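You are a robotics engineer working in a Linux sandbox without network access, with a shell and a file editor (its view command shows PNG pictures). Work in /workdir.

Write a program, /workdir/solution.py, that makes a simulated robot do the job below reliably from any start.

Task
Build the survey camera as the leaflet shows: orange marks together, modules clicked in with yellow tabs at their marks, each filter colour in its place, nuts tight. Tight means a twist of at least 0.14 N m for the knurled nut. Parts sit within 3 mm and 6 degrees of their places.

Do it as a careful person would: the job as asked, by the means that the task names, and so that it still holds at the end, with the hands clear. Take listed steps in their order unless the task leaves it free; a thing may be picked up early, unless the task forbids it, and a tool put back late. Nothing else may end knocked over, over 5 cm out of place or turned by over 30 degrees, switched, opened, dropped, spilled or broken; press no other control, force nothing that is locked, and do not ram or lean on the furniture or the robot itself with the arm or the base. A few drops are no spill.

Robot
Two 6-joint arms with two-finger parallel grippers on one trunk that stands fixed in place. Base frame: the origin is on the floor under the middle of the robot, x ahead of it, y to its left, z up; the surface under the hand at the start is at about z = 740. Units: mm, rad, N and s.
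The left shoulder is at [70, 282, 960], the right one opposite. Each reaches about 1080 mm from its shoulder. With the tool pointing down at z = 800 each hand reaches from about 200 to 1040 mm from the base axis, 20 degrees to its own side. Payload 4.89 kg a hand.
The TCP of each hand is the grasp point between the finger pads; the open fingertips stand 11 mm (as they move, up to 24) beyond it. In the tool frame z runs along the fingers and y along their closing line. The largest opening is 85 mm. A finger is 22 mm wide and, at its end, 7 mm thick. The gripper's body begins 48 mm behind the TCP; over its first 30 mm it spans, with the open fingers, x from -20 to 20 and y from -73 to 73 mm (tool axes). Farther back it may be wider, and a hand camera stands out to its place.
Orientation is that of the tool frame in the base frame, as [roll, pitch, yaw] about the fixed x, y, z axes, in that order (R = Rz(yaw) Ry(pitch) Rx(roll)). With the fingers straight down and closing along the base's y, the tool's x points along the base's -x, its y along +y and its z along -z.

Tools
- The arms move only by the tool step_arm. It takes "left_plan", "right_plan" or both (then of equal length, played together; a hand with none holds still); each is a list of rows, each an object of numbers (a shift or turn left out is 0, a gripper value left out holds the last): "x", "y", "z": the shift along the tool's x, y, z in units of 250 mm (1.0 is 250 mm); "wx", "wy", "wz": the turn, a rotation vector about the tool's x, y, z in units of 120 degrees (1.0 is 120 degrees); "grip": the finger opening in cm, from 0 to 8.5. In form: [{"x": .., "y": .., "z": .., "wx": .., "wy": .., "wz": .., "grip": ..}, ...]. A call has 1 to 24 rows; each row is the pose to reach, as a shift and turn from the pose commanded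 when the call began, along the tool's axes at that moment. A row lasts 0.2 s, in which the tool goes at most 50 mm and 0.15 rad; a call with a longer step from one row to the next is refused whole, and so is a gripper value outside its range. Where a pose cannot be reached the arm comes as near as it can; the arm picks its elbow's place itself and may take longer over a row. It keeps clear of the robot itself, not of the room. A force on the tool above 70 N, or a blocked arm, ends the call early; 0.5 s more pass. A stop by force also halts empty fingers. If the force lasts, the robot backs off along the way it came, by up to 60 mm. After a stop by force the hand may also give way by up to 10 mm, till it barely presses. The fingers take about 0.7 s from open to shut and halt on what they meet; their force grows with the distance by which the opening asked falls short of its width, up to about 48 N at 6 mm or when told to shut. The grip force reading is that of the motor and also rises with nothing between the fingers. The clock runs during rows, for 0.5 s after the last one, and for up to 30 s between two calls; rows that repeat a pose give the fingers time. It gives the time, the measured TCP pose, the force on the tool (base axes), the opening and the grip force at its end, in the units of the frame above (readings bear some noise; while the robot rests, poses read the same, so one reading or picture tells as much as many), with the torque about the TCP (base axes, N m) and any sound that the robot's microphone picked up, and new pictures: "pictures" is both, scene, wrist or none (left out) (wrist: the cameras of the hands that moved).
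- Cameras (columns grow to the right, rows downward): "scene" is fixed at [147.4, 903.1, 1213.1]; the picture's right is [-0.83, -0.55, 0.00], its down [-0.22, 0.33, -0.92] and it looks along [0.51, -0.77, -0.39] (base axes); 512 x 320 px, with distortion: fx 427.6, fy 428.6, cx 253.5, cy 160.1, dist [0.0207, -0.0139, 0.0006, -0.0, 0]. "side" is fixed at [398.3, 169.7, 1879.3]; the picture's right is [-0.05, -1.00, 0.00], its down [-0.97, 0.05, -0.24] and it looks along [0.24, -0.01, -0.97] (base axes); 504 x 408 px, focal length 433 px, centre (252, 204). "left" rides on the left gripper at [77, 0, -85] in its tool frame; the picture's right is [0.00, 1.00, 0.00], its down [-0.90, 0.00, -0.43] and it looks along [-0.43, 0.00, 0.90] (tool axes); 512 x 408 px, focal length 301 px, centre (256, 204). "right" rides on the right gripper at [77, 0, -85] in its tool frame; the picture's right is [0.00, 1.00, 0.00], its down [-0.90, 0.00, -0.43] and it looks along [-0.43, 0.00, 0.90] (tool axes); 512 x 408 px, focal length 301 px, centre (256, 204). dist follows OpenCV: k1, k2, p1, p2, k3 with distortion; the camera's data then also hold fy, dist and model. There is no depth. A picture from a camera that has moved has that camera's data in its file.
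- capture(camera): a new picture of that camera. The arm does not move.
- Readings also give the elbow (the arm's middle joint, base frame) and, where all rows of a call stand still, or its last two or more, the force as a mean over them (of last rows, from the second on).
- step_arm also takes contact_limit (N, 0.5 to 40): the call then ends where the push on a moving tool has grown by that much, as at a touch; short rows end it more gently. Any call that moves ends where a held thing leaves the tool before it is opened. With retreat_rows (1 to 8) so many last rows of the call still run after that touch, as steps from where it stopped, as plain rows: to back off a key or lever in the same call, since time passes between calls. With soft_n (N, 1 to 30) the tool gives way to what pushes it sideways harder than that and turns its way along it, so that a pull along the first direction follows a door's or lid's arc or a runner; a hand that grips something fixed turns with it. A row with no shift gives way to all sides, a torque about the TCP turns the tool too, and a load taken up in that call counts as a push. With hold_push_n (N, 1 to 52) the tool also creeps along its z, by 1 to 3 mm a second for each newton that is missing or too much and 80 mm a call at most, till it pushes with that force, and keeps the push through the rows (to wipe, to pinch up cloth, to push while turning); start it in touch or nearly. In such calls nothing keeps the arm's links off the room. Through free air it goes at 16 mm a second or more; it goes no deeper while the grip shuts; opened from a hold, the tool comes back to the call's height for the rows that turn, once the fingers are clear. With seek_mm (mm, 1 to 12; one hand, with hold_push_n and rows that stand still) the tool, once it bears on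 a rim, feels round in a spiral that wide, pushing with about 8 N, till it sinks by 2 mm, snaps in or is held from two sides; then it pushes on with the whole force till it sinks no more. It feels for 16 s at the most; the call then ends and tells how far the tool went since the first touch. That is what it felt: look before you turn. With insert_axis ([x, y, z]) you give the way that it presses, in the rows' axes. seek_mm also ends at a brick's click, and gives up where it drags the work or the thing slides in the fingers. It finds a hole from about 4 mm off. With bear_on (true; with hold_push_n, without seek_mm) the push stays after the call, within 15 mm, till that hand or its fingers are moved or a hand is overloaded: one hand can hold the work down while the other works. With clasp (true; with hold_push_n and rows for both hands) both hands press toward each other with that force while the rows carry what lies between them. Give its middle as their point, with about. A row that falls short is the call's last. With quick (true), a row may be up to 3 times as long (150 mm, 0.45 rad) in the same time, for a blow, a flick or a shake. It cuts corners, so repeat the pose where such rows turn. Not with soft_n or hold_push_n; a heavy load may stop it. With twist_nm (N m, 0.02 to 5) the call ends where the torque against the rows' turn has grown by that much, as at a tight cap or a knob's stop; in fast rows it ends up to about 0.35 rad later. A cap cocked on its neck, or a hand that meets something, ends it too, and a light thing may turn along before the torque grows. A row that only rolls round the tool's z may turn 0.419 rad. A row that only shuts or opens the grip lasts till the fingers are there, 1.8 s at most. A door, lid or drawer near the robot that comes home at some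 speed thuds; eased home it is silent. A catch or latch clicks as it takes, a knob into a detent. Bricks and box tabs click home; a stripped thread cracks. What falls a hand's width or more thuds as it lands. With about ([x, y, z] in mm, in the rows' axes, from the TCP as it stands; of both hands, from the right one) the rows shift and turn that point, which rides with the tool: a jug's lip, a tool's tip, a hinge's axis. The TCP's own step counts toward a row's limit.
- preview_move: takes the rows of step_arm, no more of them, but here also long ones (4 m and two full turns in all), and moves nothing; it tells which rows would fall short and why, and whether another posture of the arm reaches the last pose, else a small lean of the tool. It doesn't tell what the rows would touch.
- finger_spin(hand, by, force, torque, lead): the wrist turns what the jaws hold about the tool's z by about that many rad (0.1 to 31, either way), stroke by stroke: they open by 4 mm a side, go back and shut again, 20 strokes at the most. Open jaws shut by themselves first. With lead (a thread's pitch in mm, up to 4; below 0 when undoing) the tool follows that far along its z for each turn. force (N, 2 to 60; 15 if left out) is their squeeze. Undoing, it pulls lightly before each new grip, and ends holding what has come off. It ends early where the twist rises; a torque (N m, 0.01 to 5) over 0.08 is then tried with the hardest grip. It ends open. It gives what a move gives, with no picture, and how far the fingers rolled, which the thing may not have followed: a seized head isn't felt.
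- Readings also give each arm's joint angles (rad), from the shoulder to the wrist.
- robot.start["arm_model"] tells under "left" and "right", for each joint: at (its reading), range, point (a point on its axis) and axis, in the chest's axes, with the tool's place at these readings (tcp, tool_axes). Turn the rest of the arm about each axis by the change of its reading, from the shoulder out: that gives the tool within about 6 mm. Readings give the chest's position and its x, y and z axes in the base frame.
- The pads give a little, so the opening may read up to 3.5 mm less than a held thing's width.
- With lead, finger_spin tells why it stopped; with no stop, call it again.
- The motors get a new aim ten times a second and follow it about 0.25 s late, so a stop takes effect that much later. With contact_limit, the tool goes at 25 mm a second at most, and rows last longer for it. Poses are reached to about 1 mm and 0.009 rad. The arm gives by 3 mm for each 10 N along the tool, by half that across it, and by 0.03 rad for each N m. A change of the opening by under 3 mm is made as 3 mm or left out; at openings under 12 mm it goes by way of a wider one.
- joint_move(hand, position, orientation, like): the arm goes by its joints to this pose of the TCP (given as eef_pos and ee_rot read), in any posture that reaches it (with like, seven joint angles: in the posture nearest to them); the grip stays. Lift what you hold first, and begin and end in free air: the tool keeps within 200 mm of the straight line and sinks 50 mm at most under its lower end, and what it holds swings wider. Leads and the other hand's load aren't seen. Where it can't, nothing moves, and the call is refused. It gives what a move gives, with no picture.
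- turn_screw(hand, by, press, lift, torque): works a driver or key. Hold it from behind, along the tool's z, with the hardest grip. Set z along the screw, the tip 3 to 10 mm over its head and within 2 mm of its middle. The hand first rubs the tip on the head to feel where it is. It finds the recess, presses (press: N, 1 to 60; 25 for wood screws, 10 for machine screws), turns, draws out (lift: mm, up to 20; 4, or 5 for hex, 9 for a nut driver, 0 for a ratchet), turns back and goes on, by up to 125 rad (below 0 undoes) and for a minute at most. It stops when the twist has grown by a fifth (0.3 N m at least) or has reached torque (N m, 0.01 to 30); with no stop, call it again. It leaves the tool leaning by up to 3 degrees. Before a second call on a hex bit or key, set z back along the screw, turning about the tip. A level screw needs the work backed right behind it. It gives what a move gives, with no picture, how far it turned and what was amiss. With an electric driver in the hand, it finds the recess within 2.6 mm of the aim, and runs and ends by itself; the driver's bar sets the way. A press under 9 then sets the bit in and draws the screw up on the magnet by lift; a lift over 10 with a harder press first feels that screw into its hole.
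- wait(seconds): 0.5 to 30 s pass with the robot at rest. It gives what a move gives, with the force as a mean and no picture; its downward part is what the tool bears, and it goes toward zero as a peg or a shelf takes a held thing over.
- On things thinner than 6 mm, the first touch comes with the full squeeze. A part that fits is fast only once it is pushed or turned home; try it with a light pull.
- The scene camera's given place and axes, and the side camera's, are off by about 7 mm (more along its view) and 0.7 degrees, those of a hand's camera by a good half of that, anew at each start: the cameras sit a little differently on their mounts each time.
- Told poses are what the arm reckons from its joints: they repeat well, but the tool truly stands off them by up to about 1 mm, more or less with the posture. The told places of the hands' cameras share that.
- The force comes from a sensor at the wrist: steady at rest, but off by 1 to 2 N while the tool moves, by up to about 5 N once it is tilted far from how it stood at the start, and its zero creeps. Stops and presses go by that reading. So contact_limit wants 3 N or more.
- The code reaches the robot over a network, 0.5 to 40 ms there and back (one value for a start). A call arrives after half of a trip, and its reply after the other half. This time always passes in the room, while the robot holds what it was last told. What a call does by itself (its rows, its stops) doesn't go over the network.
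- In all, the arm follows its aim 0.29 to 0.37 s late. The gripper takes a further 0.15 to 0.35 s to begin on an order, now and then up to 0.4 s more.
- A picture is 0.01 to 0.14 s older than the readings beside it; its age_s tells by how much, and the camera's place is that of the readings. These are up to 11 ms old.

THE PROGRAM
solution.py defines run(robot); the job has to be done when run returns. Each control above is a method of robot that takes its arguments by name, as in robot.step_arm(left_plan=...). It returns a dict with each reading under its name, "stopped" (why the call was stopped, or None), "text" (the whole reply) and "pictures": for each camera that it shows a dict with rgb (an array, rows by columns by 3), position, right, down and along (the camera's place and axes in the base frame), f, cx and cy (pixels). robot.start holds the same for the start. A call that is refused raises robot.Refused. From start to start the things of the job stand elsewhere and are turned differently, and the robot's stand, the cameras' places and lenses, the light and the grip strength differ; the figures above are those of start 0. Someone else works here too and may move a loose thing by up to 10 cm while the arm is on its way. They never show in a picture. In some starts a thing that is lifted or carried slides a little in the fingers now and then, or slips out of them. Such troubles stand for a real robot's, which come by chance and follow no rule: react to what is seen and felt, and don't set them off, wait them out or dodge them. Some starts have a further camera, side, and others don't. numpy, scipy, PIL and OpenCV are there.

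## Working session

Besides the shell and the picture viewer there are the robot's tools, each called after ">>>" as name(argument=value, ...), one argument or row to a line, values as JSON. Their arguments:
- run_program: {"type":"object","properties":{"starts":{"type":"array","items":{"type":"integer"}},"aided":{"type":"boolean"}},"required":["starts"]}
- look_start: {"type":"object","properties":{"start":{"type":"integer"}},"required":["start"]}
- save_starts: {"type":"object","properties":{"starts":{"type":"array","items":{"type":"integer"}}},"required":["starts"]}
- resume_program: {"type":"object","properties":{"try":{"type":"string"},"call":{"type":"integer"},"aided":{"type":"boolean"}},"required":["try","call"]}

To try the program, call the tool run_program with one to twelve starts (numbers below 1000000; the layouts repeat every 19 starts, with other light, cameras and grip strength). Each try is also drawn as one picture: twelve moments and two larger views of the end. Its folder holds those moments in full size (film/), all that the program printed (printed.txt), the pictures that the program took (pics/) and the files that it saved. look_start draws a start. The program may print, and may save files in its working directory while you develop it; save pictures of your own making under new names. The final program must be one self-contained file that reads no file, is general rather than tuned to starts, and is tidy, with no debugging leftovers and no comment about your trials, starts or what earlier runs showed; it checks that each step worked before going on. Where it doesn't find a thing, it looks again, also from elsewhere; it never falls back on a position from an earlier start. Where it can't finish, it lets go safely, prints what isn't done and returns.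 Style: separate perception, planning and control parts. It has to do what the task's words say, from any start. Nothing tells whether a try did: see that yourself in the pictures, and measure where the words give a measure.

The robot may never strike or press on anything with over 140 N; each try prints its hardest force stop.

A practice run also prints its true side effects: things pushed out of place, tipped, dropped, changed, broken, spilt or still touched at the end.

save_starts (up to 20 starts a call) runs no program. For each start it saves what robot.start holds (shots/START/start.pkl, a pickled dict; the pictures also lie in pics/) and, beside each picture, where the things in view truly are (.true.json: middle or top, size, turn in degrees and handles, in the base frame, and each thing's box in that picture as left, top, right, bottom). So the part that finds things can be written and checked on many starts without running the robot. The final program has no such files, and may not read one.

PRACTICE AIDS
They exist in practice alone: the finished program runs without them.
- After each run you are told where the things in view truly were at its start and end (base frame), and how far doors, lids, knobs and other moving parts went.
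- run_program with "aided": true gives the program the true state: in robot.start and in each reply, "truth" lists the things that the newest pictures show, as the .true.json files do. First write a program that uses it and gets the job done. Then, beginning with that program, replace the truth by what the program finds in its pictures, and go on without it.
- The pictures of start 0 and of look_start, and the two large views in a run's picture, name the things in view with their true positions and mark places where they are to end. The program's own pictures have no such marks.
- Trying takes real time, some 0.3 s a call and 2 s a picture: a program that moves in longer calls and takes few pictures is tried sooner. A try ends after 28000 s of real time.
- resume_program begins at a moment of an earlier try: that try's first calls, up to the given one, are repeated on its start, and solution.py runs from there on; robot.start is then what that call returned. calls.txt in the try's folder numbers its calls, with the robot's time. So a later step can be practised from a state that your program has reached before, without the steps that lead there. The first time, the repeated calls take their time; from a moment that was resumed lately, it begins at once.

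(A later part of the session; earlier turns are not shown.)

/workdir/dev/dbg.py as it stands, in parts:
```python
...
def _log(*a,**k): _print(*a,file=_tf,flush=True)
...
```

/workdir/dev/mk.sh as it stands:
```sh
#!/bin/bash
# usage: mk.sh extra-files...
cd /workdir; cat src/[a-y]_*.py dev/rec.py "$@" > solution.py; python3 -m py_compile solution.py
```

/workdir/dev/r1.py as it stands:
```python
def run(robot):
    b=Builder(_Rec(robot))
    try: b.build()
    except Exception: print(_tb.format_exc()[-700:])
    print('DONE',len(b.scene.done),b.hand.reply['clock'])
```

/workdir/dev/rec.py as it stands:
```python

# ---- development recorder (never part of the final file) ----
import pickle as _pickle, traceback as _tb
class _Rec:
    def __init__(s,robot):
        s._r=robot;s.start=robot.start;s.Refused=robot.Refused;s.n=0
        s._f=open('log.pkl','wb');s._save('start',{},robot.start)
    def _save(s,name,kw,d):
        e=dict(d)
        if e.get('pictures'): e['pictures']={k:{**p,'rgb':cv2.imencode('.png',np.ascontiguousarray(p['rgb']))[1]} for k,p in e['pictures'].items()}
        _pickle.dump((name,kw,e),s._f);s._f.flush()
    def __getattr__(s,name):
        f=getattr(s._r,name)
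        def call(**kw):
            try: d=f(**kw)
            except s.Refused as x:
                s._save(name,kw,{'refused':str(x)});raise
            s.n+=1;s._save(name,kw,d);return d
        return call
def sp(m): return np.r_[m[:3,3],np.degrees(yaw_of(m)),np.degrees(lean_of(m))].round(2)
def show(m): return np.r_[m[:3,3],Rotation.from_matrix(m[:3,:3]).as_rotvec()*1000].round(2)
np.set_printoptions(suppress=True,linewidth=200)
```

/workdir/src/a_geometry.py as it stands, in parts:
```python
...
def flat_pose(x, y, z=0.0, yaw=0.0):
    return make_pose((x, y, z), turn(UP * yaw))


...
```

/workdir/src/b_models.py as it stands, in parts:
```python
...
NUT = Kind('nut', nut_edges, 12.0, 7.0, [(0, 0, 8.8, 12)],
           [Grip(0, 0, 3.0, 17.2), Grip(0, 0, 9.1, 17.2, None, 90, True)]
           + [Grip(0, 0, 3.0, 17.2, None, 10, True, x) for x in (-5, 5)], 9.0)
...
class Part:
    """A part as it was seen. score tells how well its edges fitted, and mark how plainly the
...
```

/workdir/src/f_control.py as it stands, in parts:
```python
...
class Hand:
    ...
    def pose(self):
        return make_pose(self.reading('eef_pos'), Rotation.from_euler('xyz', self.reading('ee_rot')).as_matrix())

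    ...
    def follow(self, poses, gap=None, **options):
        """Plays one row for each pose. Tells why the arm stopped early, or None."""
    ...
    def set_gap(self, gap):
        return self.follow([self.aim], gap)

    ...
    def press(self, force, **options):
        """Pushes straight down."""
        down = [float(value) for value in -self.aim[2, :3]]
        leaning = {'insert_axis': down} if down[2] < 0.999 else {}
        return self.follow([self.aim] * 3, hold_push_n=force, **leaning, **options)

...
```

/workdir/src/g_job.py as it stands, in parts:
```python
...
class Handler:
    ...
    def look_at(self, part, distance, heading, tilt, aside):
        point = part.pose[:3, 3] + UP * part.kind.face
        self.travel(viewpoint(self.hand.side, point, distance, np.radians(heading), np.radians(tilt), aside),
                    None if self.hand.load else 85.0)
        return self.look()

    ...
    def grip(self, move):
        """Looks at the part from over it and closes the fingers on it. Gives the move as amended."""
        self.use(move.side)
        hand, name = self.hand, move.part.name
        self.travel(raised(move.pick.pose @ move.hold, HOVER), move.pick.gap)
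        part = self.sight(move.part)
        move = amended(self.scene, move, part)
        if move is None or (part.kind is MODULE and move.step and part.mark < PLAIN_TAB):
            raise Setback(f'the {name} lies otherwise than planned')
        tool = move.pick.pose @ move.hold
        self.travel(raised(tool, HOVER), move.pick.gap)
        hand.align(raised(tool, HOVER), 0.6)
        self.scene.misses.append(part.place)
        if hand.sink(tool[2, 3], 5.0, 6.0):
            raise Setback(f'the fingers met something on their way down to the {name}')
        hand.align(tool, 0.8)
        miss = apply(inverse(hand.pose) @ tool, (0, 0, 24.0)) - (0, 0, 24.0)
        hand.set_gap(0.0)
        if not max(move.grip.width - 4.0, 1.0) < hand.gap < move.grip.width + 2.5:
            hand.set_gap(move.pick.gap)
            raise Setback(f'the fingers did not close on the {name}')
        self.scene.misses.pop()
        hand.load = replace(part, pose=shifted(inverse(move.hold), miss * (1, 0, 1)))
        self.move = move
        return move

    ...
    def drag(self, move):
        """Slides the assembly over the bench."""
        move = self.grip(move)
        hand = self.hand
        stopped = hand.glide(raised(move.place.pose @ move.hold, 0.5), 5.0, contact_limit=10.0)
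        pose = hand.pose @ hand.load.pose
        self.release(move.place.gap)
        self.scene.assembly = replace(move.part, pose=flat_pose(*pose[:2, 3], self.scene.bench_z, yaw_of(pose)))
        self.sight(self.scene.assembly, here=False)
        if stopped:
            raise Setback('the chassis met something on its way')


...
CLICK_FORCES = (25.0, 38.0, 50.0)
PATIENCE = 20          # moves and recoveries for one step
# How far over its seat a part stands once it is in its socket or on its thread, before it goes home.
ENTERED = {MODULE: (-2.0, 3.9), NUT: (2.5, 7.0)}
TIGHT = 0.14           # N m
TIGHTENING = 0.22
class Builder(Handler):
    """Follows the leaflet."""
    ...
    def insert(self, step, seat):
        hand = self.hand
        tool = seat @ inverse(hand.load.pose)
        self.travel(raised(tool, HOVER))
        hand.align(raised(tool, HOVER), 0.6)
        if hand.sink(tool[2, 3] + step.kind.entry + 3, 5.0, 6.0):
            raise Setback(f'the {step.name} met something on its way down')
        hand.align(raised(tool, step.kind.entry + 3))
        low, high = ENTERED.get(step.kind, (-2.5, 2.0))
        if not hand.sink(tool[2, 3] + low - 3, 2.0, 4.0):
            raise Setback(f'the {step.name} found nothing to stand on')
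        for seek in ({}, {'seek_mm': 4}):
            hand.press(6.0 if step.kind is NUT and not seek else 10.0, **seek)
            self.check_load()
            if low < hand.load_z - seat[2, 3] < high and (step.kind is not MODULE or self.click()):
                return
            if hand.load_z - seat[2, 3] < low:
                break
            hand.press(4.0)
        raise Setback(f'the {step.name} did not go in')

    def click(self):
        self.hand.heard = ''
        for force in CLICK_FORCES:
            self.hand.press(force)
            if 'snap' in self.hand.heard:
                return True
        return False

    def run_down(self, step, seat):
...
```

```bash
cd /workdir; python3 - <<'E'
p='src/g_job.py';s=open(p).read()
def rep(a,b):
    global s
    assert s.count(a)==1,a
    s=s.replace(a,b)
rep("""        low, high = ENTERED.get(step.kind, (-2.5, 2.0))
""","""        low, high = ENTERED.get(step.kind, (-2.5, 2.0))
        hand.heard = ''
""")
rep("""        self.hand.heard = ''
        for force in CLICK_FORCES:
            self.hand.press(force)
            if 'snap' in self.hand.heard:
                return True
        return False
""","""        for force in CLICK_FORCES:
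            if 'snap' not in self.hand.heard:
                self.hand.press(force)
        return 'snap' in self.hand.heard
""")
rep("""            hand.set_gap(0.0)
            hand.press(push)
            start, slack = hand.pose, hand.twist
            hand.follow([hand.aim @ flat_pose(0, 0, 0, 0.03 * k) for k in range(1, 25)], twist_nm=TIGHTENING)
            if hand.twist - slack > TIGHT + 0.04:
                return
""","""            zero = hand.twist
            hand.set_gap(0.0)
            hand.press(push)
            start, missing = hand.pose, max(TIGHTENING - (hand.twist - zero), 0.1)
            stopped = hand.follow([hand.aim @ flat_pose(0, 0, 0, 0.03 * k) for k in range(1, 25)], twist_nm=missing)
            if stopped and 'torque' in stopped:
                return
""")
rep("5.0, contact_limit=10.0)","5.0, contact_limit=14.0)")
open(p,'w').write(s)
E
cat >> dev/dbg.py <<'E'
_pb=Builder.put_back
def _pb2(s):
    r=_pb(s)
    if getattr(s,'_fell',None) is not None:
        part=Part(NUT,flat_pose(*s._fell[:2],s.scene.bench_z));s._fell=None
        for st in [(220,0,0,0),(220,60,20,0),(220,-60,20,0),(220,0,-15,0)]:
            try: s.look_at(part,*st);_log(f'#{s.hand.robot.n} fall look')
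            except Setback as x: _log('look failed',x)
    return r
Builder.put_back=_pb2
_cl=Builder.check_load
def _cl2(s):
    try: _cl(s)
    except Lost: s._fell=s.hand.pose[:3,3];raise
Builder.check_load=_cl2
E
sed -i 's/^PATIENCE = 20 /PATIENCE = 12 /' src/g_job.py; dev/mk.sh dev/dbg.py dev/r1.py
```

```text
(no output)
```

>>> run_program(
  starts=[28,29,30,31,32,33,34,35,36,37],
  aided=true,
)

```text
start 28: the program ran to its end; ended at 1455 s after 524 calls; force stops 0; side effects: none; picture: runs/014_start28/film.png
truly, at the start (base frame, mm): camera chassis middle [900.0, -70.0, 763.0], turned -2.0 degrees; sensor board middle [913.0, 185.0, 755.0], turned -94.0 degrees; filter cup middle [665.0, -211.0, 752.0], turned -35.0 degrees; filter cup middle [747.0, -398.0, 760.0], turned -143.0 degrees; filter cup middle [653.0, -281.0, 752.0], turned 12.0 degrees; filter cup middle [769.0, -517.0, 752.0], turned 135.0 degrees; filter cup middle [737.0, -329.0, 760.0], turned -124.0 degrees; filter cup middle [651.0, -397.0, 752.0], turned 139.0 degrees; camera cover middle [906.0, -325.0, 766.0], turned -88.0 degrees; sensor module middle [879.0, 351.0, 750.0], turned -152.0 degrees; sensor module middle [788.0, 171.0, 758.0], turned 173.0 degrees; sensor module middle [822.0, 111.0, 758.0], turned -120.0 degrees; sensor module middle [644.0, 256.0, 750.0], turned -174.0 degrees; sensor module middle [748.0, 235.0, 758.0], turned -122.0 degrees; sensor module middle [723.0, 84.0, 758.0], turned -70.0 degrees; knurled nut middle [731.0, -81.0, 746.0], turned -97.0 degrees
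truly, at the end (base frame, mm): camera chassis middle [765.0, -46.0, 763.0], turned -8.0 degrees; sensor board middle [766.0, -46.0, 755.0], turned -8.0 degrees; filter cup middle [717.0, -63.0, 766.0], turned -13.0 degrees; filter cup middle [724.0, -14.0, 766.0], turned 179.0 degrees; filter cup middle [763.0, -70.0, 766.0], turned 50.0 degrees; filter cup middle [770.0, -21.0, 766.0], turned 172.0 degrees; filter cup middle [809.0, -76.0, 766.0], turned -176.0 degrees; filter cup middle [816.0, -26.0, 766.0], turned 173.0 degrees; camera cover middle [766.0, -45.0, 771.0], turned -7.0 degrees; sensor module middle [717.0, -64.0, 760.0], turned -8.0 degrees; sensor module middle [762.0, -70.0, 760.0], turned -9.0 degrees; sensor module middle [723.0, -15.0, 760.0], turned -8.0 degrees; sensor module middle [815.0, -27.0, 760.0], turned -6.0 degrees; sensor module middle [769.0, -21.0, 760.0], turned -7.0 degrees; sensor module middle [808.0, -77.0, 760.0], turned -8.0 degrees; knurled nut middle [689.0, -77.0, 783.0], turned -44.0 degrees
no filter cup can be brought to its place
DONE 18 1455.5

start 29: the program ran to its end; ended at 1511 s after 570 calls; force stops 0; side effects: none; picture: runs/014_start29/film.png
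truly, at the start (base frame, mm): camera chassis middle [759.0, 93.0, 763.0], turned -80.0 degrees; sensor board middle [773.0, 373.0, 755.0], turned -95.0 degrees; filter cup middle [642.0, 127.0, 752.0], turned 53.0 degrees; filter cup middle [502.0, -182.0, 752.0], turned 142.0 degrees; filter cup middle [650.0, -1.0, 752.0], turned -45.0 degrees; filter cup middle [571.0, -89.0, 760.0], turned 119.0 degrees; filter cup middle [572.0, 19.0, 752.0], turned -51.0 degrees; filter cup middle [604.0, -356.0, 752.0], turned 34.0 degrees; camera cover middle [670.0, -207.0, 766.0], turned 15.0 degrees; sensor module middle [625.0, 444.0, 758.0], turned 92.0 degrees; sensor module middle [670.0, 391.0, 758.0], turned 171.0 degrees; sensor module middle [679.0, 347.0, 758.0], turned -4.0 degrees; sensor module middle [582.0, 461.0, 758.0], turned 8.0 degrees; sensor module middle [574.0, 369.0, 758.0], turned -34.0 degrees; sensor module middle [567.0, 311.0, 758.0], turned 16.0 degrees; knurled nut middle [605.0, 205.0, 746.0], turned -53.0 degrees
truly, at the end (base frame, mm): camera chassis middle [775.0, 97.0, 763.0], turned -71.0 degrees; sensor board middle [775.0, 97.0, 755.0], turned -71.0 degrees; filter cup middle [737.0, 132.0, 766.0], turned 42.0 degrees; filter cup middle [784.0, 147.0, 766.0], turned -138.0 degrees; filter cup middle [753.0, 89.0, 766.0], turned -40.0 degrees; filter cup middle [798.0, 105.0, 766.0], turned 123.0 degrees; filter cup middle [767.0, 46.0, 766.0], turned -17.0 degrees; filter cup middle [813.0, 63.0, 766.0], turned 8.0 degrees; camera cover middle [775.0, 96.0, 771.0], turned -71.0 degrees; sensor module middle [736.0, 132.0, 760.0], turned -73.0 degrees; sensor module middle [814.0, 62.0, 760.0], turned -70.0 degrees; sensor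 module middle [799.0, 105.0, 760.0], turned -70.0 degrees; sensor module middle [784.0, 149.0, 760.0], turned -71.0 degrees; sensor module middle [766.0, 45.0, 760.0], turned -71.0 degrees; sensor module middle [751.0, 89.0, 760.0], turned -71.0 degrees; knurled nut middle [790.0, 178.0, 783.0], turned 23.0 degrees
the module at (0, 25) did not go in
the fingers did not close on the module
the yellow filter cup at (0, -25) did not go in
DONE 18 1510.9

start 30: the program ran to its end; ended at 1421 s after 504 calls; force stops 0; side effects: none; picture: runs/014_start30/film.png
truly, at the start (base frame, mm): camera chassis middle [774.0, 27.0, 763.0], turned -31.0 degrees; sensor board middle [825.0, 280.0, 755.0], turned -91.0 degrees; filter cup middle [727.0, -155.0, 760.0], turned -73.0 degrees; filter cup middle [646.0, -370.0, 752.0], turned 82.0 degrees; filter cup middle [552.0, -280.0, 752.0], turned 158.0 degrees; filter cup middle [556.0, -209.0, 752.0], turned -4.0 degrees; filter cup middle [649.0, -226.0, 760.0], turned -165.0 degrees; filter cup middle [700.0, -279.0, 760.0], turned 104.0 degrees; camera cover middle [821.0, -212.0, 766.0], turned -87.0 degrees; sensor module middle [718.0, 368.0, 758.0], turned -64.0 degrees; sensor module middle [695.0, 298.0, 758.0], turned 52.0 degrees; sensor module middle [739.0, 205.0, 758.0], turned 9.0 degrees; sensor module middle [690.0, 448.0, 750.0], turned 158.0 degrees; sensor module middle [564.0, 273.0, 750.0], turned -73.0 degrees; sensor module middle [626.0, 170.0, 758.0], turned 150.0 degrees; knurled nut middle [618.0, 109.0, 746.0], turned -95.0 degrees
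truly, at the end (base frame, mm): camera chassis middle [770.0, 16.0, 763.0], turned -23.0 degrees; sensor board middle [770.0, 16.0, 755.0], turned -23.0 degrees; filter cup middle [718.0, 13.0, 766.0], turned -68.0 degrees; filter cup middle [739.0, 58.0, 766.0], turned -105.0 degrees; filter cup middle [761.0, -6.0, 766.0], turned 179.0 degrees; filter cup middle [781.0, 40.0, 766.0], turned 44.0 degrees; filter cup middle [803.0, -25.0, 766.0], turned -146.0 degrees; filter cup middle [823.0, 22.0, 766.0], turned 116.0 degrees; camera cover middle [769.0, 16.0, 771.0], turned -23.0 degrees; sensor module middle [802.0, -25.0, 760.0], turned -24.0 degrees; sensor module middle [738.0, 57.0, 760.0], turned -22.0 degrees; sensor module middle [822.0, 21.0, 760.0], turned -24.0 degrees; sensor module middle [780.0, 39.0, 760.0], turned -23.0 degrees; sensor module middle [718.0, 11.0, 760.0], turned -22.0 degrees; sensor module middle [760.0, -7.0, 760.0], turned -24.0 degrees; knurled nut middle [851.0, 26.0, 783.0], turned -67.0 degrees
the fingers did not close on the white filter cup
no filter cup can be brought to its place
DONE 18 1421.0

start 31: the program ran to its end; ended at 1381 s after 477 calls; force stops 0; side effects: none; picture: runs/014_start31/film.png
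truly, at the start (base frame, mm): camera chassis middle [763.0, -55.0, 763.0], turned 142.0 degrees; sensor board middle [806.0, 178.0, 755.0], turned -87.0 degrees; filter cup middle [531.0, -116.0, 752.0], turned -66.0 degrees; filter cup middle [858.0, -183.0, 752.0], turned 174.0 degrees; filter cup middle [491.0, -55.0, 752.0], turned 31.0 degrees; filter cup middle [510.0, -216.0, 752.0], turned 124.0 degrees; filter cup middle [628.0, -99.0, 752.0], turned 87.0 degrees; filter cup middle [679.0, -303.0, 760.0], turned -94.0 degrees; camera cover middle [797.0, -351.0, 766.0], turned -86.0 degrees; sensor module middle [688.0, 260.0, 758.0], turned -73.0 degrees; sensor module middle [667.0, 201.0, 758.0], turned 148.0 degrees; sensor module middle [661.0, 149.0, 758.0], turned 179.0 degrees; sensor module middle [598.0, 289.0, 758.0], turned 168.0 degrees; sensor module middle [615.0, 214.0, 758.0], turned -6.0 degrees; sensor module middle [570.0, 47.0, 750.0], turned 26.0 degrees; knurled nut middle [640.0, -41.0, 746.0], turned -83.0 degrees
truly, at the end (base frame, mm): camera chassis middle [771.0, -52.0, 763.0], turned 148.0 degrees; sensor board middle [771.0, -53.0, 755.0], turned 147.0 degrees; filter cup middle [823.0, -57.0, 766.0], turned -68.0 degrees; filter cup middle [797.0, -98.0, 766.0], turned -99.0 degrees; filter cup middle [784.0, -32.0, 766.0], turned 13.0 degrees; filter cup middle [757.0, -73.0, 766.0], turned 150.0 degrees; filter cup middle [746.0, -7.0, 766.0], turned 87.0 degrees; filter cup middle [720.0, -48.0, 766.0], turned -83.0 degrees; camera cover middle [770.0, -52.0, 771.0], turned 148.0 degrees; sensor module middle [796.0, -99.0, 760.0], turned 147.0 degrees; sensor module middle [719.0, -49.0, 760.0], turned 147.0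 degrees; sensor module middle [823.0, -57.0, 760.0], turned 147.0 degrees; sensor module middle [785.0, -32.0, 760.0], turned 147.0 degrees; sensor module middle [746.0, -7.0, 760.0], turned 146.0 degrees; sensor module middle [757.0, -74.0, 760.0], turned 147.0 degrees; knurled nut middle [689.0, -49.0, 783.0], turned -51.0 degrees
the fingers did not close on the module
DONE 18 1380.6

start 32: the program ran to its end; ended at 1545 s after 571 calls; force stops 0; side effects: none; picture: runs/014_start32/film.png
truly, at the start (base frame, mm): camera chassis middle [895.0, -30.0, 763.0], turned -38.0 degrees; sensor board middle [913.0, 194.0, 755.0], turned -171.0 degrees; filter cup middle [791.0, -288.0, 760.0], turned 101.0 degrees; filter cup middle [805.0, -223.0, 760.0], turned -43.0 degrees; filter cup middle [680.0, -86.0, 752.0], turned -71.0 degrees; filter cup middle [797.0, -356.0, 760.0], turned -2.0 degrees; filter cup middle [651.0, -270.0, 752.0], turned 59.0 degrees; filter cup middle [915.0, -437.0, 752.0], turned 166.0 degrees; camera cover middle [906.0, -275.0, 766.0], turned -88.0 degrees; sensor module middle [774.0, 320.0, 758.0], turned 7.0 degrees; sensor module middle [776.0, 247.0, 758.0], turned -125.0 degrees; sensor module middle [803.0, 165.0, 758.0], turned -30.0 degrees; sensor module middle [752.0, 400.0, 750.0], turned 161.0 degrees; sensor module middle [664.0, 264.0, 750.0], turned -114.0 degrees; sensor module middle [649.0, 191.0, 750.0], turned -166.0 degrees; knurled nut middle [761.0, 46.0, 746.0], turned -49.0 degrees
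truly, at the end (base frame, mm): camera chassis middle [777.0, -2.0, 763.0], turned -38.0 degrees; sensor board middle [778.0, -2.0, 755.0], turned -38.0 degrees; filter cup middle [727.0, 7.0, 766.0], turned 110.0 degrees; filter cup middle [757.0, 45.0, 766.0], turned 43.0 degrees; filter cup middle [763.0, -21.0, 766.0], turned -79.0 degrees; filter cup middle [794.0, 18.0, 766.0], turned 5.0 degrees; filter cup middle [799.0, -50.0, 766.0], turned 156.0 degrees; filter cup middle [829.0, -11.0, 766.0], turned 173.0 degrees; camera cover middle [777.0, -2.0, 771.0], turned -38.0 degrees; sensor module middle [726.0, 6.0, 760.0], turned -38.0 degrees; sensor module middle [757.0, 46.0, 760.0], turned -38.0 degrees; sensor module middle [793.0, 17.0, 760.0], turned -37.0 degrees; sensor module middle [799.0, -50.0, 760.0], turned -38.0 degrees; sensor module middle [763.0, -22.0, 760.0], turned -38.0 degrees; sensor module middle [830.0, -11.0, 760.0], turned -36.0 degrees; knurled nut middle [858.0, -14.0, 783.0], turned 82.0 degrees
the module lies otherwise than planned
the fingers did not close on the module
the module lies otherwise than planned
no module can be brought to its place
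DONE 18 1545.3

start 33: the program ran to its end; ended at 1755 s after 750 calls; force stops 0; side effects: none; picture: runs/014_start33/film.png
truly, at the start (base frame, mm): camera chassis middle [938.0, 61.0, 763.0], turned -175.0 degrees; sensor board middle [966.0, 251.0, 755.0], turned 68.0 degrees; filter cup middle [705.0, -190.0, 752.0], turned -107.0 degrees; filter cup middle [705.0, -286.0, 752.0], turned 7.0 degrees; filter cup middle [741.0, 42.0, 752.0], turned 0.0 degrees; filter cup middle [817.0, -314.0, 760.0], turned 12.0 degrees; filter cup middle [921.0, -407.0, 752.0], turned 21.0 degrees; filter cup middle [722.0, -401.0, 752.0], turned -61.0 degrees; camera cover middle [910.0, -194.0, 766.0], turned 13.0 degrees; sensor module middle [864.0, 444.0, 750.0], turned -146.0 degrees; sensor module middle [837.0, 293.0, 758.0], turned 80.0 degrees; sensor module middle [823.0, 212.0, 758.0], turned 1.0 degrees; sensor module middle [788.0, 453.0, 750.0], turned 62.0 degrees; sensor module middle [695.0, 300.0, 750.0], turned 97.0 degrees; sensor module middle [760.0, 120.0, 750.0], turned 59.0 degrees; knurled nut middle [700.0, 92.0, 746.0], turned 102.0 degrees
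truly, at the end (base frame, mm): camera chassis middle [791.0, -4.0, 763.0], turned -174.0 degrees; sensor board middle [791.0, -5.0, 755.0], turned -174.0 degrees; filter cup middle [834.0, 25.0, 766.0], turned -72.0 degrees; filter cup middle [839.0, -25.0, 766.0], turned 18.0 degrees; filter cup middle [788.0, 20.0, 766.0], turned -9.0 degrees; filter cup middle [794.0, -29.0, 766.0], turned 93.0 degrees; filter cup middle [744.0, 15.0, 766.0], turned -3.0 degrees; filter cup middle [748.0, -34.0, 766.0], turned -40.0 degrees; camera cover middle [791.0, -4.0, 771.0], turned -174.0 degrees; sensor module middle [794.0, -30.0, 760.0], turned -176.0 degrees; sensor module middle [748.0, -34.0, 760.0], turned -173.0 degrees; sensor module middle [789.0, 20.0, 760.0], turned -174.0 degrees; sensor module middle [743.0, 16.0, 760.0], turned -174.0 degrees; sensor module middle [839.0, -25.0, 760.0], turned -175.0 degrees; sensor module middle [834.0, 25.0, 760.0], turned -174.0 degrees; knurled nut middle [858.0, 43.0, 783.0], turned 135.0 degrees
the module at (-46, -25) did not go in
the module slipped from the fingers
the module at (0, -25) did not go in
the module lies otherwise than planned
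the nut is not where it was
no nut can be brought to its place
no nut can be brought to its place
no nut can be brought to its place
no nut can be brought to its place
no nut can be brought to its place
DONE 17 1754.6

start 34: the program ran to its end; ended at 1233 s after 513 calls; force stops 0; side effects: none; picture: runs/014_start34/film.png
truly, at the start (base frame, mm): camera chassis middle [724.0, -37.0, 763.0], turned -90.0 degrees; sensor board middle [745.0, 219.0, 755.0], turned -92.0 degrees; filter cup middle [514.0, -266.0, 752.0], turned 133.0 degrees; filter cup middle [632.0, -101.0, 752.0], turned -72.0 degrees; filter cup middle [825.0, 2.0, 752.0], turned -116.0 degrees; filter cup middle [613.0, -466.0, 752.0], turned 116.0 degrees; filter cup middle [584.0, -313.0, 760.0], turned 102.0 degrees; filter cup middle [641.0, -206.0, 760.0], turned 95.0 degrees; camera cover middle [756.0, -275.0, 766.0], turned -88.0 degrees; sensor module middle [637.0, 385.0, 750.0], turned 145.0 degrees; sensor module middle [656.0, 218.0, 758.0], turned -55.0 degrees; sensor module middle [699.0, 117.0, 758.0], turned 128.0 degrees; sensor module middle [536.0, 305.0, 758.0], turned 1.0 degrees; sensor module middle [637.0, 265.0, 758.0], turned -96.0 degrees; sensor module middle [554.0, 147.0, 758.0], turned 78.0 degrees; knurled nut middle [611.0, 50.0, 746.0], turned -140.0 degrees
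truly, at the end (base frame, mm): camera chassis middle [731.0, -34.0, 763.0], turned -89.0 degrees; sensor board middle [731.0, -33.0, 755.0], turned -90.0 degrees; filter cup middle [706.0, 13.0, 766.0], turned 91.0 degrees; filter cup middle [757.0, 12.0, 766.0], turned -42.0 degrees; filter cup middle [707.0, -34.0, 766.0], turned -146.0 degrees; filter cup middle [756.0, -33.0, 766.0], turned 179.0 degrees; filter cup middle [708.0, -79.0, 766.0], turned 149.0 degrees; filter cup middle [757.0, -79.0, 766.0], turned 97.0 degrees; camera cover middle [732.0, -35.0, 771.0], turned -89.0 degrees; sensor module middle [706.0, 13.0, 760.0], turned -89.0 degrees; sensor module middle [756.0, -33.0, 760.0], turned -89.0 degrees; sensor module middle [706.0, -33.0, 760.0], turned -89.0 degrees; sensor module middle [706.0, -79.0, 760.0], turned -90.0 degrees; sensor module middle [756.0, 13.0, 760.0], turned -90.0 degrees; sensor module middle [756.0, -79.0, 760.0], turned -90.0 degrees; knurled nut middle [689.0, 37.0, 788.0], turned -140.0 degrees
the module lies otherwise than planned
the module lies otherwise than planned
DONE 18 1232.8

start 35: the program ran to its end; ended at 1459 s after 508 calls; force stops 0; side effects: none; picture: runs/014_start35/film.png
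truly, at the start (base frame, mm): camera chassis middle [858.0, -77.0, 763.0], turned 110.0 degrees; sensor board middle [861.0, 142.0, 755.0], turned -99.0 degrees; filter cup middle [601.0, -434.0, 752.0], turned -114.0 degrees; filter cup middle [728.0, -480.0, 752.0], turned 171.0 degrees; filter cup middle [677.0, -252.0, 760.0], turned -126.0 degrees; filter cup middle [730.0, -402.0, 760.0], turned 10.0 degrees; filter cup middle [720.0, -309.0, 760.0], turned 113.0 degrees; filter cup middle [736.0, -29.0, 752.0], turned -27.0 degrees; camera cover middle [856.0, -325.0, 766.0], turned -88.0 degrees; sensor module middle [753.0, 255.0, 758.0], turned -70.0 degrees; sensor module middle [753.0, 185.0, 758.0], turned -105.0 degrees; sensor module middle [677.0, -26.0, 750.0], turned -80.0 degrees; sensor module middle [660.0, 351.0, 750.0], turned 152.0 degrees; sensor module middle [614.0, 197.0, 750.0], turned -132.0 degrees; sensor module middle [598.0, 43.0, 750.0], turned 6.0 degrees; knurled nut middle [594.0, -108.0, 746.0], turned -6.0 degrees
truly, at the end (base frame, mm): camera chassis middle [778.0, -45.0, 763.0], turned 109.0 degrees; sensor board middle [779.0, -45.0, 755.0], turned 109.0 degrees; filter cup middle [818.0, -81.0, 766.0], turned -126.0 degrees; filter cup middle [771.0, -96.0, 766.0], turned -47.0 degrees; filter cup middle [803.0, -37.0, 766.0], turned -152.0 degrees; filter cup middle [756.0, -53.0, 766.0], turned 0.0 degrees; filter cup middle [788.0, 6.0, 766.0], turned 176.0 degrees; filter cup middle [741.0, -10.0, 766.0], turned -23.0 degrees; camera cover middle [778.0, -44.0, 771.0], turned 109.0 degrees; sensor module middle [818.0, -81.0, 760.0], turned 109.0 degrees; sensor module middle [741.0, -10.0, 760.0], turned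 109.0 degrees; sensor module middle [803.0, -37.0, 760.0], turned 109.0 degrees; sensor module middle [770.0, -97.0, 760.0], turned 108.0 degrees; sensor module middle [788.0, 6.0, 760.0], turned 109.0 degrees; sensor module middle [755.0, -53.0, 760.0], turned 110.0 degrees; knurled nut middle [717.0, 9.0, 783.0], turned 108.0 degrees
DONE 18 1458.6

start 36: the program ran to its end; ended at 317 s after 174 calls; force stops 0; side effects: none; picture: runs/014_start36/film.png
truly, at the start (base frame, mm): camera chassis middle [801.0, -30.0, 763.0], turned -1.0 degrees; sensor board middle [910.0, 141.0, 755.0], turned 88.0 degrees; filter cup middle [938.0, -123.0, 752.0], turned 113.0 degrees; filter cup middle [631.0, -316.0, 752.0], turned 106.0 degrees; filter cup middle [831.0, -142.0, 752.0], turned 5.0 degrees; filter cup middle [607.0, -221.0, 752.0], turned -62.0 degrees; filter cup middle [698.0, -330.0, 760.0], turned -91.0 degrees; filter cup middle [768.0, -505.0, 752.0], turned -42.0 degrees; camera cover middle [871.0, -303.0, 766.0], turned -87.0 degrees; sensor module middle [788.0, 383.0, 750.0], turned -128.0 degrees; sensor module middle [794.0, 206.0, 758.0], turned 164.0 degrees; sensor module middle [783.0, 158.0, 758.0], turned 68.0 degrees; sensor module middle [764.0, 251.0, 758.0], turned 147.0 degrees; sensor module middle [603.0, 202.0, 750.0], turned 144.0 degrees; sensor module middle [583.0, 43.0, 750.0], turned 91.0 degrees; knurled nut middle [633.0, -93.0, 746.0], turned -104.0 degrees
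truly, at the end (base frame, mm): camera chassis middle [783.0, -29.0, 763.0], turned -1.0 degrees; sensor board middle [783.0, -28.0, 755.0], turned -1.0 degrees; filter cup middle [938.0, -123.0, 752.0], turned 113.0 degrees; filter cup middle [631.0, -316.0, 752.0], turned 106.0 degrees; filter cup middle [831.0, -142.0, 752.0], turned 5.0 degrees; filter cup middle [607.0, -221.0, 752.0], turned -62.0 degrees; filter cup middle [698.0, -330.0, 760.0], turned -91.0 degrees; filter cup middle [768.0, -505.0, 752.0], turned -42.0 degrees; camera cover middle [871.0, -303.0, 766.0], turned -87.0 degrees; sensor module middle [788.0, 383.0, 750.0], turned -128.0 degrees; sensor module middle [794.0, 206.0, 758.0], turned 164.0 degrees; sensor module middle [783.0, 158.0, 758.0], turned 68.0 degrees; sensor module middle [764.0, 251.0, 758.0], turned 147.0 degrees; sensor module middle [603.0, 202.0, 750.0], turned 144.0 degrees; sensor module middle [583.0, 43.0, 750.0], turned 91.0 degrees; knurled nut middle [633.0, -93.0, 746.0], turned -104.0 degrees
the board at (0, 0) met something on its way down
the board slipped from the fingers
no board can be brought to its place
no board can be brought to its place
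no board can be brought to its place
no board can be brought to its place
DONE 0 316.9

start 37: the program ran to its end; ended at 1541 s after 585 calls; force stops 0; side effects: none; picture: runs/014_start37/film.png
truly, at the start (base frame, mm): camera chassis middle [861.0, 87.0, 763.0], turned 144.0 degrees; sensor board middle [880.0, 332.0, 755.0], turned -92.0 degrees; filter cup middle [613.0, -64.0, 752.0], turned 84.0 degrees; filter cup middle [611.0, -172.0, 752.0], turned 7.0 degrees; filter cup middle [722.0, 115.0, 752.0], turned -58.0 degrees; filter cup middle [727.0, -248.0, 760.0], turned 134.0 degrees; filter cup middle [680.0, 12.0, 752.0], turned 142.0 degrees; filter cup middle [842.0, -355.0, 752.0], turned -80.0 degrees; camera cover middle [856.0, -175.0, 766.0], turned -88.0 degrees; sensor module middle [737.0, 532.0, 750.0], turned -130.0 degrees; sensor module middle [795.0, 331.0, 758.0], turned 40.0 degrees; sensor module middle [795.0, 233.0, 758.0], turned 69.0 degrees; sensor module middle [685.0, 375.0, 758.0], turned 117.0 degrees; sensor module middle [600.0, 303.0, 750.0], turned -142.0 degrees; sensor module middle [704.0, 257.0, 758.0], turned -48.0 degrees; knurled nut middle [660.0, 148.0, 746.0], turned 169.0 degrees
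truly, at the end (base frame, mm): camera chassis middle [763.0, 66.0, 763.0], turned 142.0 degrees; sensor board middle [764.0, 66.0, 755.0], turned 142.0 degrees; filter cup middle [816.0, 58.0, 766.0], turned 91.0 degrees; filter cup middle [786.0, 19.0, 766.0], turned -31.0 degrees; filter cup middle [779.0, 86.0, 766.0], turned -80.0 degrees; filter cup middle [749.0, 47.0, 766.0], turned 142.0 degrees; filter cup middle [743.0, 113.0, 766.0], turned -150.0 degrees; filter cup middle [713.0, 75.0, 766.0], turned -69.0 degrees; camera cover middle [763.0, 66.0, 771.0], turned 142.0 degrees; sensor module middle [743.0, 114.0, 760.0], turned 143.0 degrees; sensor module middle [779.0, 86.0, 760.0], turned 142.0 degrees; sensor module middle [785.0, 19.0, 760.0], turned 142.0 degrees; sensor module middle [712.0, 75.0, 760.0], turned 142.0 degrees; sensor module middle [748.0, 47.0, 760.0], turned 142.0 degrees; knurled nut middle [844.0, 55.0, 783.0], turned -180.0 degrees; knurled nut middle [732.0, 142.0, 783.0], turned -77.0 degrees
the module lies otherwise than planned
the fingers did not close on the module
no module can be brought to its place
the nut slipped from the fingers
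DONE 18 1540.8
```

```bash
cd /workdir/dev; for s in 28 29 30 31 32 33 34 35 37; do echo "== $s"; awk '/insert seat z/{z=$NF} /fit . nut/{f=1} f&&/spin|press|tighten|confirm ->/' ../runs/014_start$s/trace.txt | sed -E 's/ F \[[^]]*\] M \[[^]]*\]//; s/ +/ /g; s/stopped in row//; s/\(right hand\)|\(left hand\)//; s/the twist at the wrist rose to the torque asked for/STOP/; s/the commanded pose.*//; s/it sank and bears again.*/sank/; s/ None//g; s/\{\}//; s/gap [0-9.]+//; s/ -> //; s/the torque grew by the amount asked/TQ/' | tr '\n' '|' | sed 's/ |/|/g; s/#[0-9]* //g; s/confirm\(\[[^]]*\]\) s[0-9.]*/\1\n/g' | cut -c1-330; done
```

```text
== 28
press(6.0,)  z 782.4|spin(20.0,)  z 781.8  (19.373,)|spin(20.0,)  z 780.5  (17.959, 'STOP')|press(18.0,)  z 780.6|tighten()  z 778.7   11 : TQ;|[775.6 -34.21 740.85 -14.11 0. ]
|press(6.0,)  z 782.8|spin(20.0,)  z 780.9  (19.199,)|spin(20.0,)  z 778.1  (18.221, 'STOP')|press(18.0,)  z 778.0|tighten()  z 775.1   24 : TQ;|[775.79 -34.2 740.85 -14.73 0. ]
|press(6.0,)  z 785.8|press(4.0,)  z 785.6|press(10.0,) {'seek_mm': 4} z 781.6|spin(20.0,)  z 780.1  (20.001,)|spin(20.0,)  z 779.4  (17.82, 'STOP')|press(18.0,)  z 779.2|tighten()  z 778.5   11 : TQ;|[774.9 -36.35 740.85 -16.1 0. ]
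|press(6.0,)  z 785.3|press(4.0,)  z 785.2|press(10.0,) {'seek_mm': 4} z 780.9|spin(20.0,)  z 778.3  (20.001,)|spin(20.0,)  z 776.9  (17.453, 'STOP')|press(18.0,)  z 776.7|tighten()  z 776.5   12 : TQ;|[765.7 -44.59 740.85 -7.5 0. ]
|
== 29
press(6.0,)  z 781.7|spin(20.0,)  z 779.1  (20.001,)|spin(20.0,)  z 777.0  (17.541, 'STOP')|press(18.0,)  z 777.1|tighten()  z 776.9   10 : TQ;|[759.09 96.08 740. -79.55 0. ]
|press(6.0,)  z 782.2|spin(20.0,)  z 779.6  (20.001,)|spin(20.0,)  z 778.9  (17.471, 'STOP')|press(18.0,)  z 779.3|tighten()  z 779.0   9 : TQ;|[758.83 96.08 740. -80.34 0. ]
|press(6.0,)  z 785.2|press(4.0,)  z 784.9|press(10.0,) {'seek_mm': 4} z 780.6|spin(20.0,)  z 778.7  (16.598,)|spin(20.0,)  z 776.1  (19.722,)|spin(20.0,)  z 776.0  (1.431, 'STOP')|press(18.0,)  z 776.1|tighten()  z 774.2   19 : TQ;|[773.97 92.56 740. -71.83 0. ]
|press(6.0,)  z 784.8|press(4.0,)  z 784.7|press(10.0,) {'seek_mm': 4} z 780.8|spin(20.0,)  z 777.9  (19.722,)|spin(20.0,)  z 776.4  (17.872, 'STOP')|press(18.0,)  z 776.6|tighten()  z 776.6   2 : TQ;|[775.34 96.07 740. -71.38 0. ]
|
== 30
press(6.0,)  z 785.0|press(4.0,)  z 784.9|press(10.0,) {'seek_mm': 4} z 781.9   3 : sank|spin(20.0,)  z 778.8  (19.024,)|spin(20.0,)  z 777.0  (19.024,)|spin(20.0,)  z 777.0  (0.14, 'STOP')|press(18.0,)  z 777.0|tighten()  z 774.9   22 : TQ;|[772.37 25.16 740.32 -32.37 0. ]
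|press(6.0,)  z 784.7|press(4.0,)  z 781.9|press(10.0,) {'seek_mm': 4} z 780.8|spin(20.0,)  z 778.1  (18.85,)|spin(20.0,)  z 776.9  (17.872, 'STOP')|press(18.0,)  z 777.1|tighten()  z 776.9   13 : TQ;|[773.21 18.08 740.32 -24.25 0. ]
|press(6.0,)  z 781.9|spin(20.0,)  z 779.9  (19.722,)|spin(20.0,)  z 779.1  (17.942, 'STOP')|press(18.0,)  z 779.5|tighten()  z 779.4   3 : TQ;|[771.85 18.83 740.32 -24.07 0. ]
|press(6.0,)  z 784.8|press(4.0,)  z 782.0|press(10.0,) {'seek_mm': 4} z 780.9|spin(20.0,)  z 777.6  (19.897,)|spin(20.0,)  z 775.7  (17.715, 'STOP')|press(18.0,)  z 775.9|tighten()  z 775.5   9 : TQ;|[768.54 16.93 740.32 -22.89 0. ]
|
== 31
press(6.0,)  z 781.8|spin(20.0,)  z 779.6  (20.001,)|spin(20.0,)  z 776.5  (17.052, 'STOP')|press(18.0,)  z 776.4|tighten()  z 774.0   12 : TQ;|[761.18 -57.58 740.18 142.24 0. ]
|press(6.0,)  z 781.9|spin(20.0,)  z 779.9  (19.024,)|spin(20.0,)  z 778.2  (18.012, 'STOP')|press(18.0,)  z 778.1|press(26.0,)  z 773.5|tighten()  z 773.5   3 : TQ;|[761.22 -56.97 740.18 142.11 0. ]
|press(6.0,)  z 784.7|press(4.0,)  z 784.6|press(10.0,) {'seek_mm': 4} z 780.7|spin(20.0,)  z 779.2  (19.897,)|spin(20.0,)  z 779.1  (17.994, 'STOP')|press(18.0,)  z 779.4|tighten()  z 778.1   17 : TQ;|[759.73 -57.63 740.18 140. 0. ]
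|press(6.0,)  z 784.8|press(4.0,)  z 784.7|press(10.0,) {'seek_mm': 4} z 780.9|spin(20.0,)  z 778.1  (19.548,)|spin(20.0,)  z 774.5  (18.082, 'STOP')|press(18.0,)  z 774.7|tighten()  z 773.7   13 : TQ;|[769.61 -51.55 740.18 148.07 0. ]
|
== 32
press(6.0,)  z 781.9|spin(20.0,)  z 779.4  (20.001,)|spin(20.0,)  z 778.1  (16.79, 'STOP')|press(18.0,)  z 777.9|tighten()  z 777.7   9 : TQ;|[777.82 -3.95 740.31 -37.96 0. ]
|press(6.0,)  z 782.2|spin(20.0,)  z 779.7  (20.001,)|spin(20.0,)  z 778.7  (16.877, 'STOP')|press(18.0,)  z 778.7|tighten()  z 776.7   16 : TQ;|[777.79 -3.38 740.31 -37.58 0. ]
|press(6.0,)  z 781.6|spin(20.0,)  z 779.7  (19.548,)|spin(20.0,)  z 777.6  (18.082, 'STOP')|press(18.0,)  z 777.3|tighten()  z 775.5   18 : TQ;|[777.2 -1.86 740.31 -37.41 0. ]
|press(6.0,)  z 782.3|spin(20.0,)  z 780.3  (19.722,)|spin(20.0,)  z 778.3  (17.907, 'STOP')|press(18.0,)  z 778.1|tighten()  z 776.2   20 : TQ;|[777.24 -2.43 740.31 -37.59 0. ]
|
== 33
press(6.0,)  z 782.2|spin(20.0,)  z 781.9  (19.548,)|spin(20.0,)  z 779.4  (18.291, 'STOP')|press(18.0,)  z 779.5|tighten()  z 777.2   18 : TQ;|[ 792. -5.74 740.1 -173.28 0. ]
|press(6.0,)  z 781.6|spin(20.0,)  z 780.0  (19.722,)|spin(20.0,)  z 778.1  (18.012, 'STOP')|press(18.0,)  z 778.0|tighten()  z 778.0   8 : TQ;|[ 791.6 -4.24 740.1 -174.21 0. ]
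|press(6.0,)  z 781.7|spin(20.0,)  z 778.9  (20.001,)|spin(20.0,)  z 776.9  (17.785, 'STOP')|press(18.0,)  z 776.6|tighten()  z 776.4   6 : TQ;|[ 790.84 -4.24 740.1 -174.62 0. ]
|
== 34
press(6.0,)  z 782.1|spin(20.0,)  z 782.0  (0.122, 'STOP')|press(18.0,)  z 781.2|press(26.0,)  z 772.8|press(34.0,)  z 773.0|tighten()  z 772.8   9 : TQ;|[726.48 -37.43 740.45 -89.34 0. ]
|press(6.0,)  z 784.4|spin(20.0,)  z 779.4  (20.001,)|spin(20.0,)  z 778.1  (17.506, 'STOP')|press(18.0,)  z 778.1|tighten()  z 776.9   15 : TQ;|[726.38 -36.5 740.45 -89.11 0. ]
|press(6.0,)  z 782.2|spin(20.0,)  z 781.1  (19.722,)|spin(20.0,)  z 778.0  (18.099, 'STOP')|press(18.0,)  z 777.9|tighten()  z 777.5   10 : TQ;|[727.54 -33.07 740.45 -89.44 0. ]
|press(6.0,)  z 785.3|press(4.0,)  z 785.2|press(10.0,) {'seek_mm': 4} z 781.1|spin(20.0,)  z 779.3  (19.722,)|spin(20.0,)  z 776.5  (17.453, 'STOP')|press(18.0,)  z 776.3|tighten()  z 774.6   20 : TQ;|[731.35 -34.67 740.45 -89.51 0. ]
|
== 35
press(6.0,)  z 784.6|spin(20.0,)  z 779.3  (20.001,)|spin(20.0,)  z 776.6  (17.471, 'STOP')|press(18.0,)  z 776.6|tighten()  z 776.3   8 : TQ;|[779.89 -46.81 741.12 109.78 0. ]
|press(6.0,)  z 782.7|spin(20.0,)  z 780.4  (20.001,)|spin(20.0,)  z 779.0  (17.628, 'STOP')|press(18.0,)  z 778.6|tighten()  z 778.6   11 : TQ;|[778.73 -44.94 741.12 109.59 0. ]
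|press(6.0,)  z 782.8|spin(20.0,)  z 780.7  (19.548,)|spin(20.0,)  z 778.7  (18.186, 'STOP')|press(18.0,)  z 778.7|tighten()  z 775.7   22 : TQ;|[777.83 -44.98 741.12 109.13 0. ]
|press(6.0,)  z 783.4|spin(20.0,)  z 781.4  (19.373,)|spin(20.0,)  z 779.1  (18.361, 'STOP')|press(18.0,)  z 779.2|tighten()  z 777.3   18 : TQ;|[778.26 -43.87 741.12 109.02 0. ]
|
== 37
press(6.0,)  z 785.1|press(4.0,)  z 783.6|press(10.0,) {'seek_mm': 4} z 781.5|spin(20.0,)  z 779.4  (18.85,)|spin(20.0,)  z 777.0  (18.85,)|spin(20.0,)  z 777.5  (0.0, 'STOP')|press(18.0,)  z 777.5|tighten()  z 775.5   19 : TQ;|[764.73 62.82 740.24 144.74 0. ]
|press(6.0,)  z 782.2|spin(20.0,)  z 779.4  (18.85,)|spin(20.0,)  z 777.6  (17.837, 'STOP')|press(18.0,)  z 777.2|tighten()  z 777.1   8 : TQ;|[763.25 63.85 740.24 144.45 0. ]
|press(6.0,)  z 784.6|press(4.0,)  z 781.8|press(10.0,) {'seek_mm': 4} z 780.9|spin(20.0,)  z 778.9  (19.722,)|spin(20.0,)  z 776.9  (17.802, 'STOP')|press(18.0,)  z 776.9|tighten()  z 775.5   16 : TQ;|[765.28 63.09 740.24 141.67 0. ]
|press(6.0,)  z 781.9|spin(20.0,)  z 779.7  (19.722,)|spin(20.0,)  z 777.7  (17.89, 'STOP')|press(18.0,)  z 777.4|tighten()  z 774.8   22 : TQ;|[763.28 65.34 740.24 142.47 0. ]
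|
```

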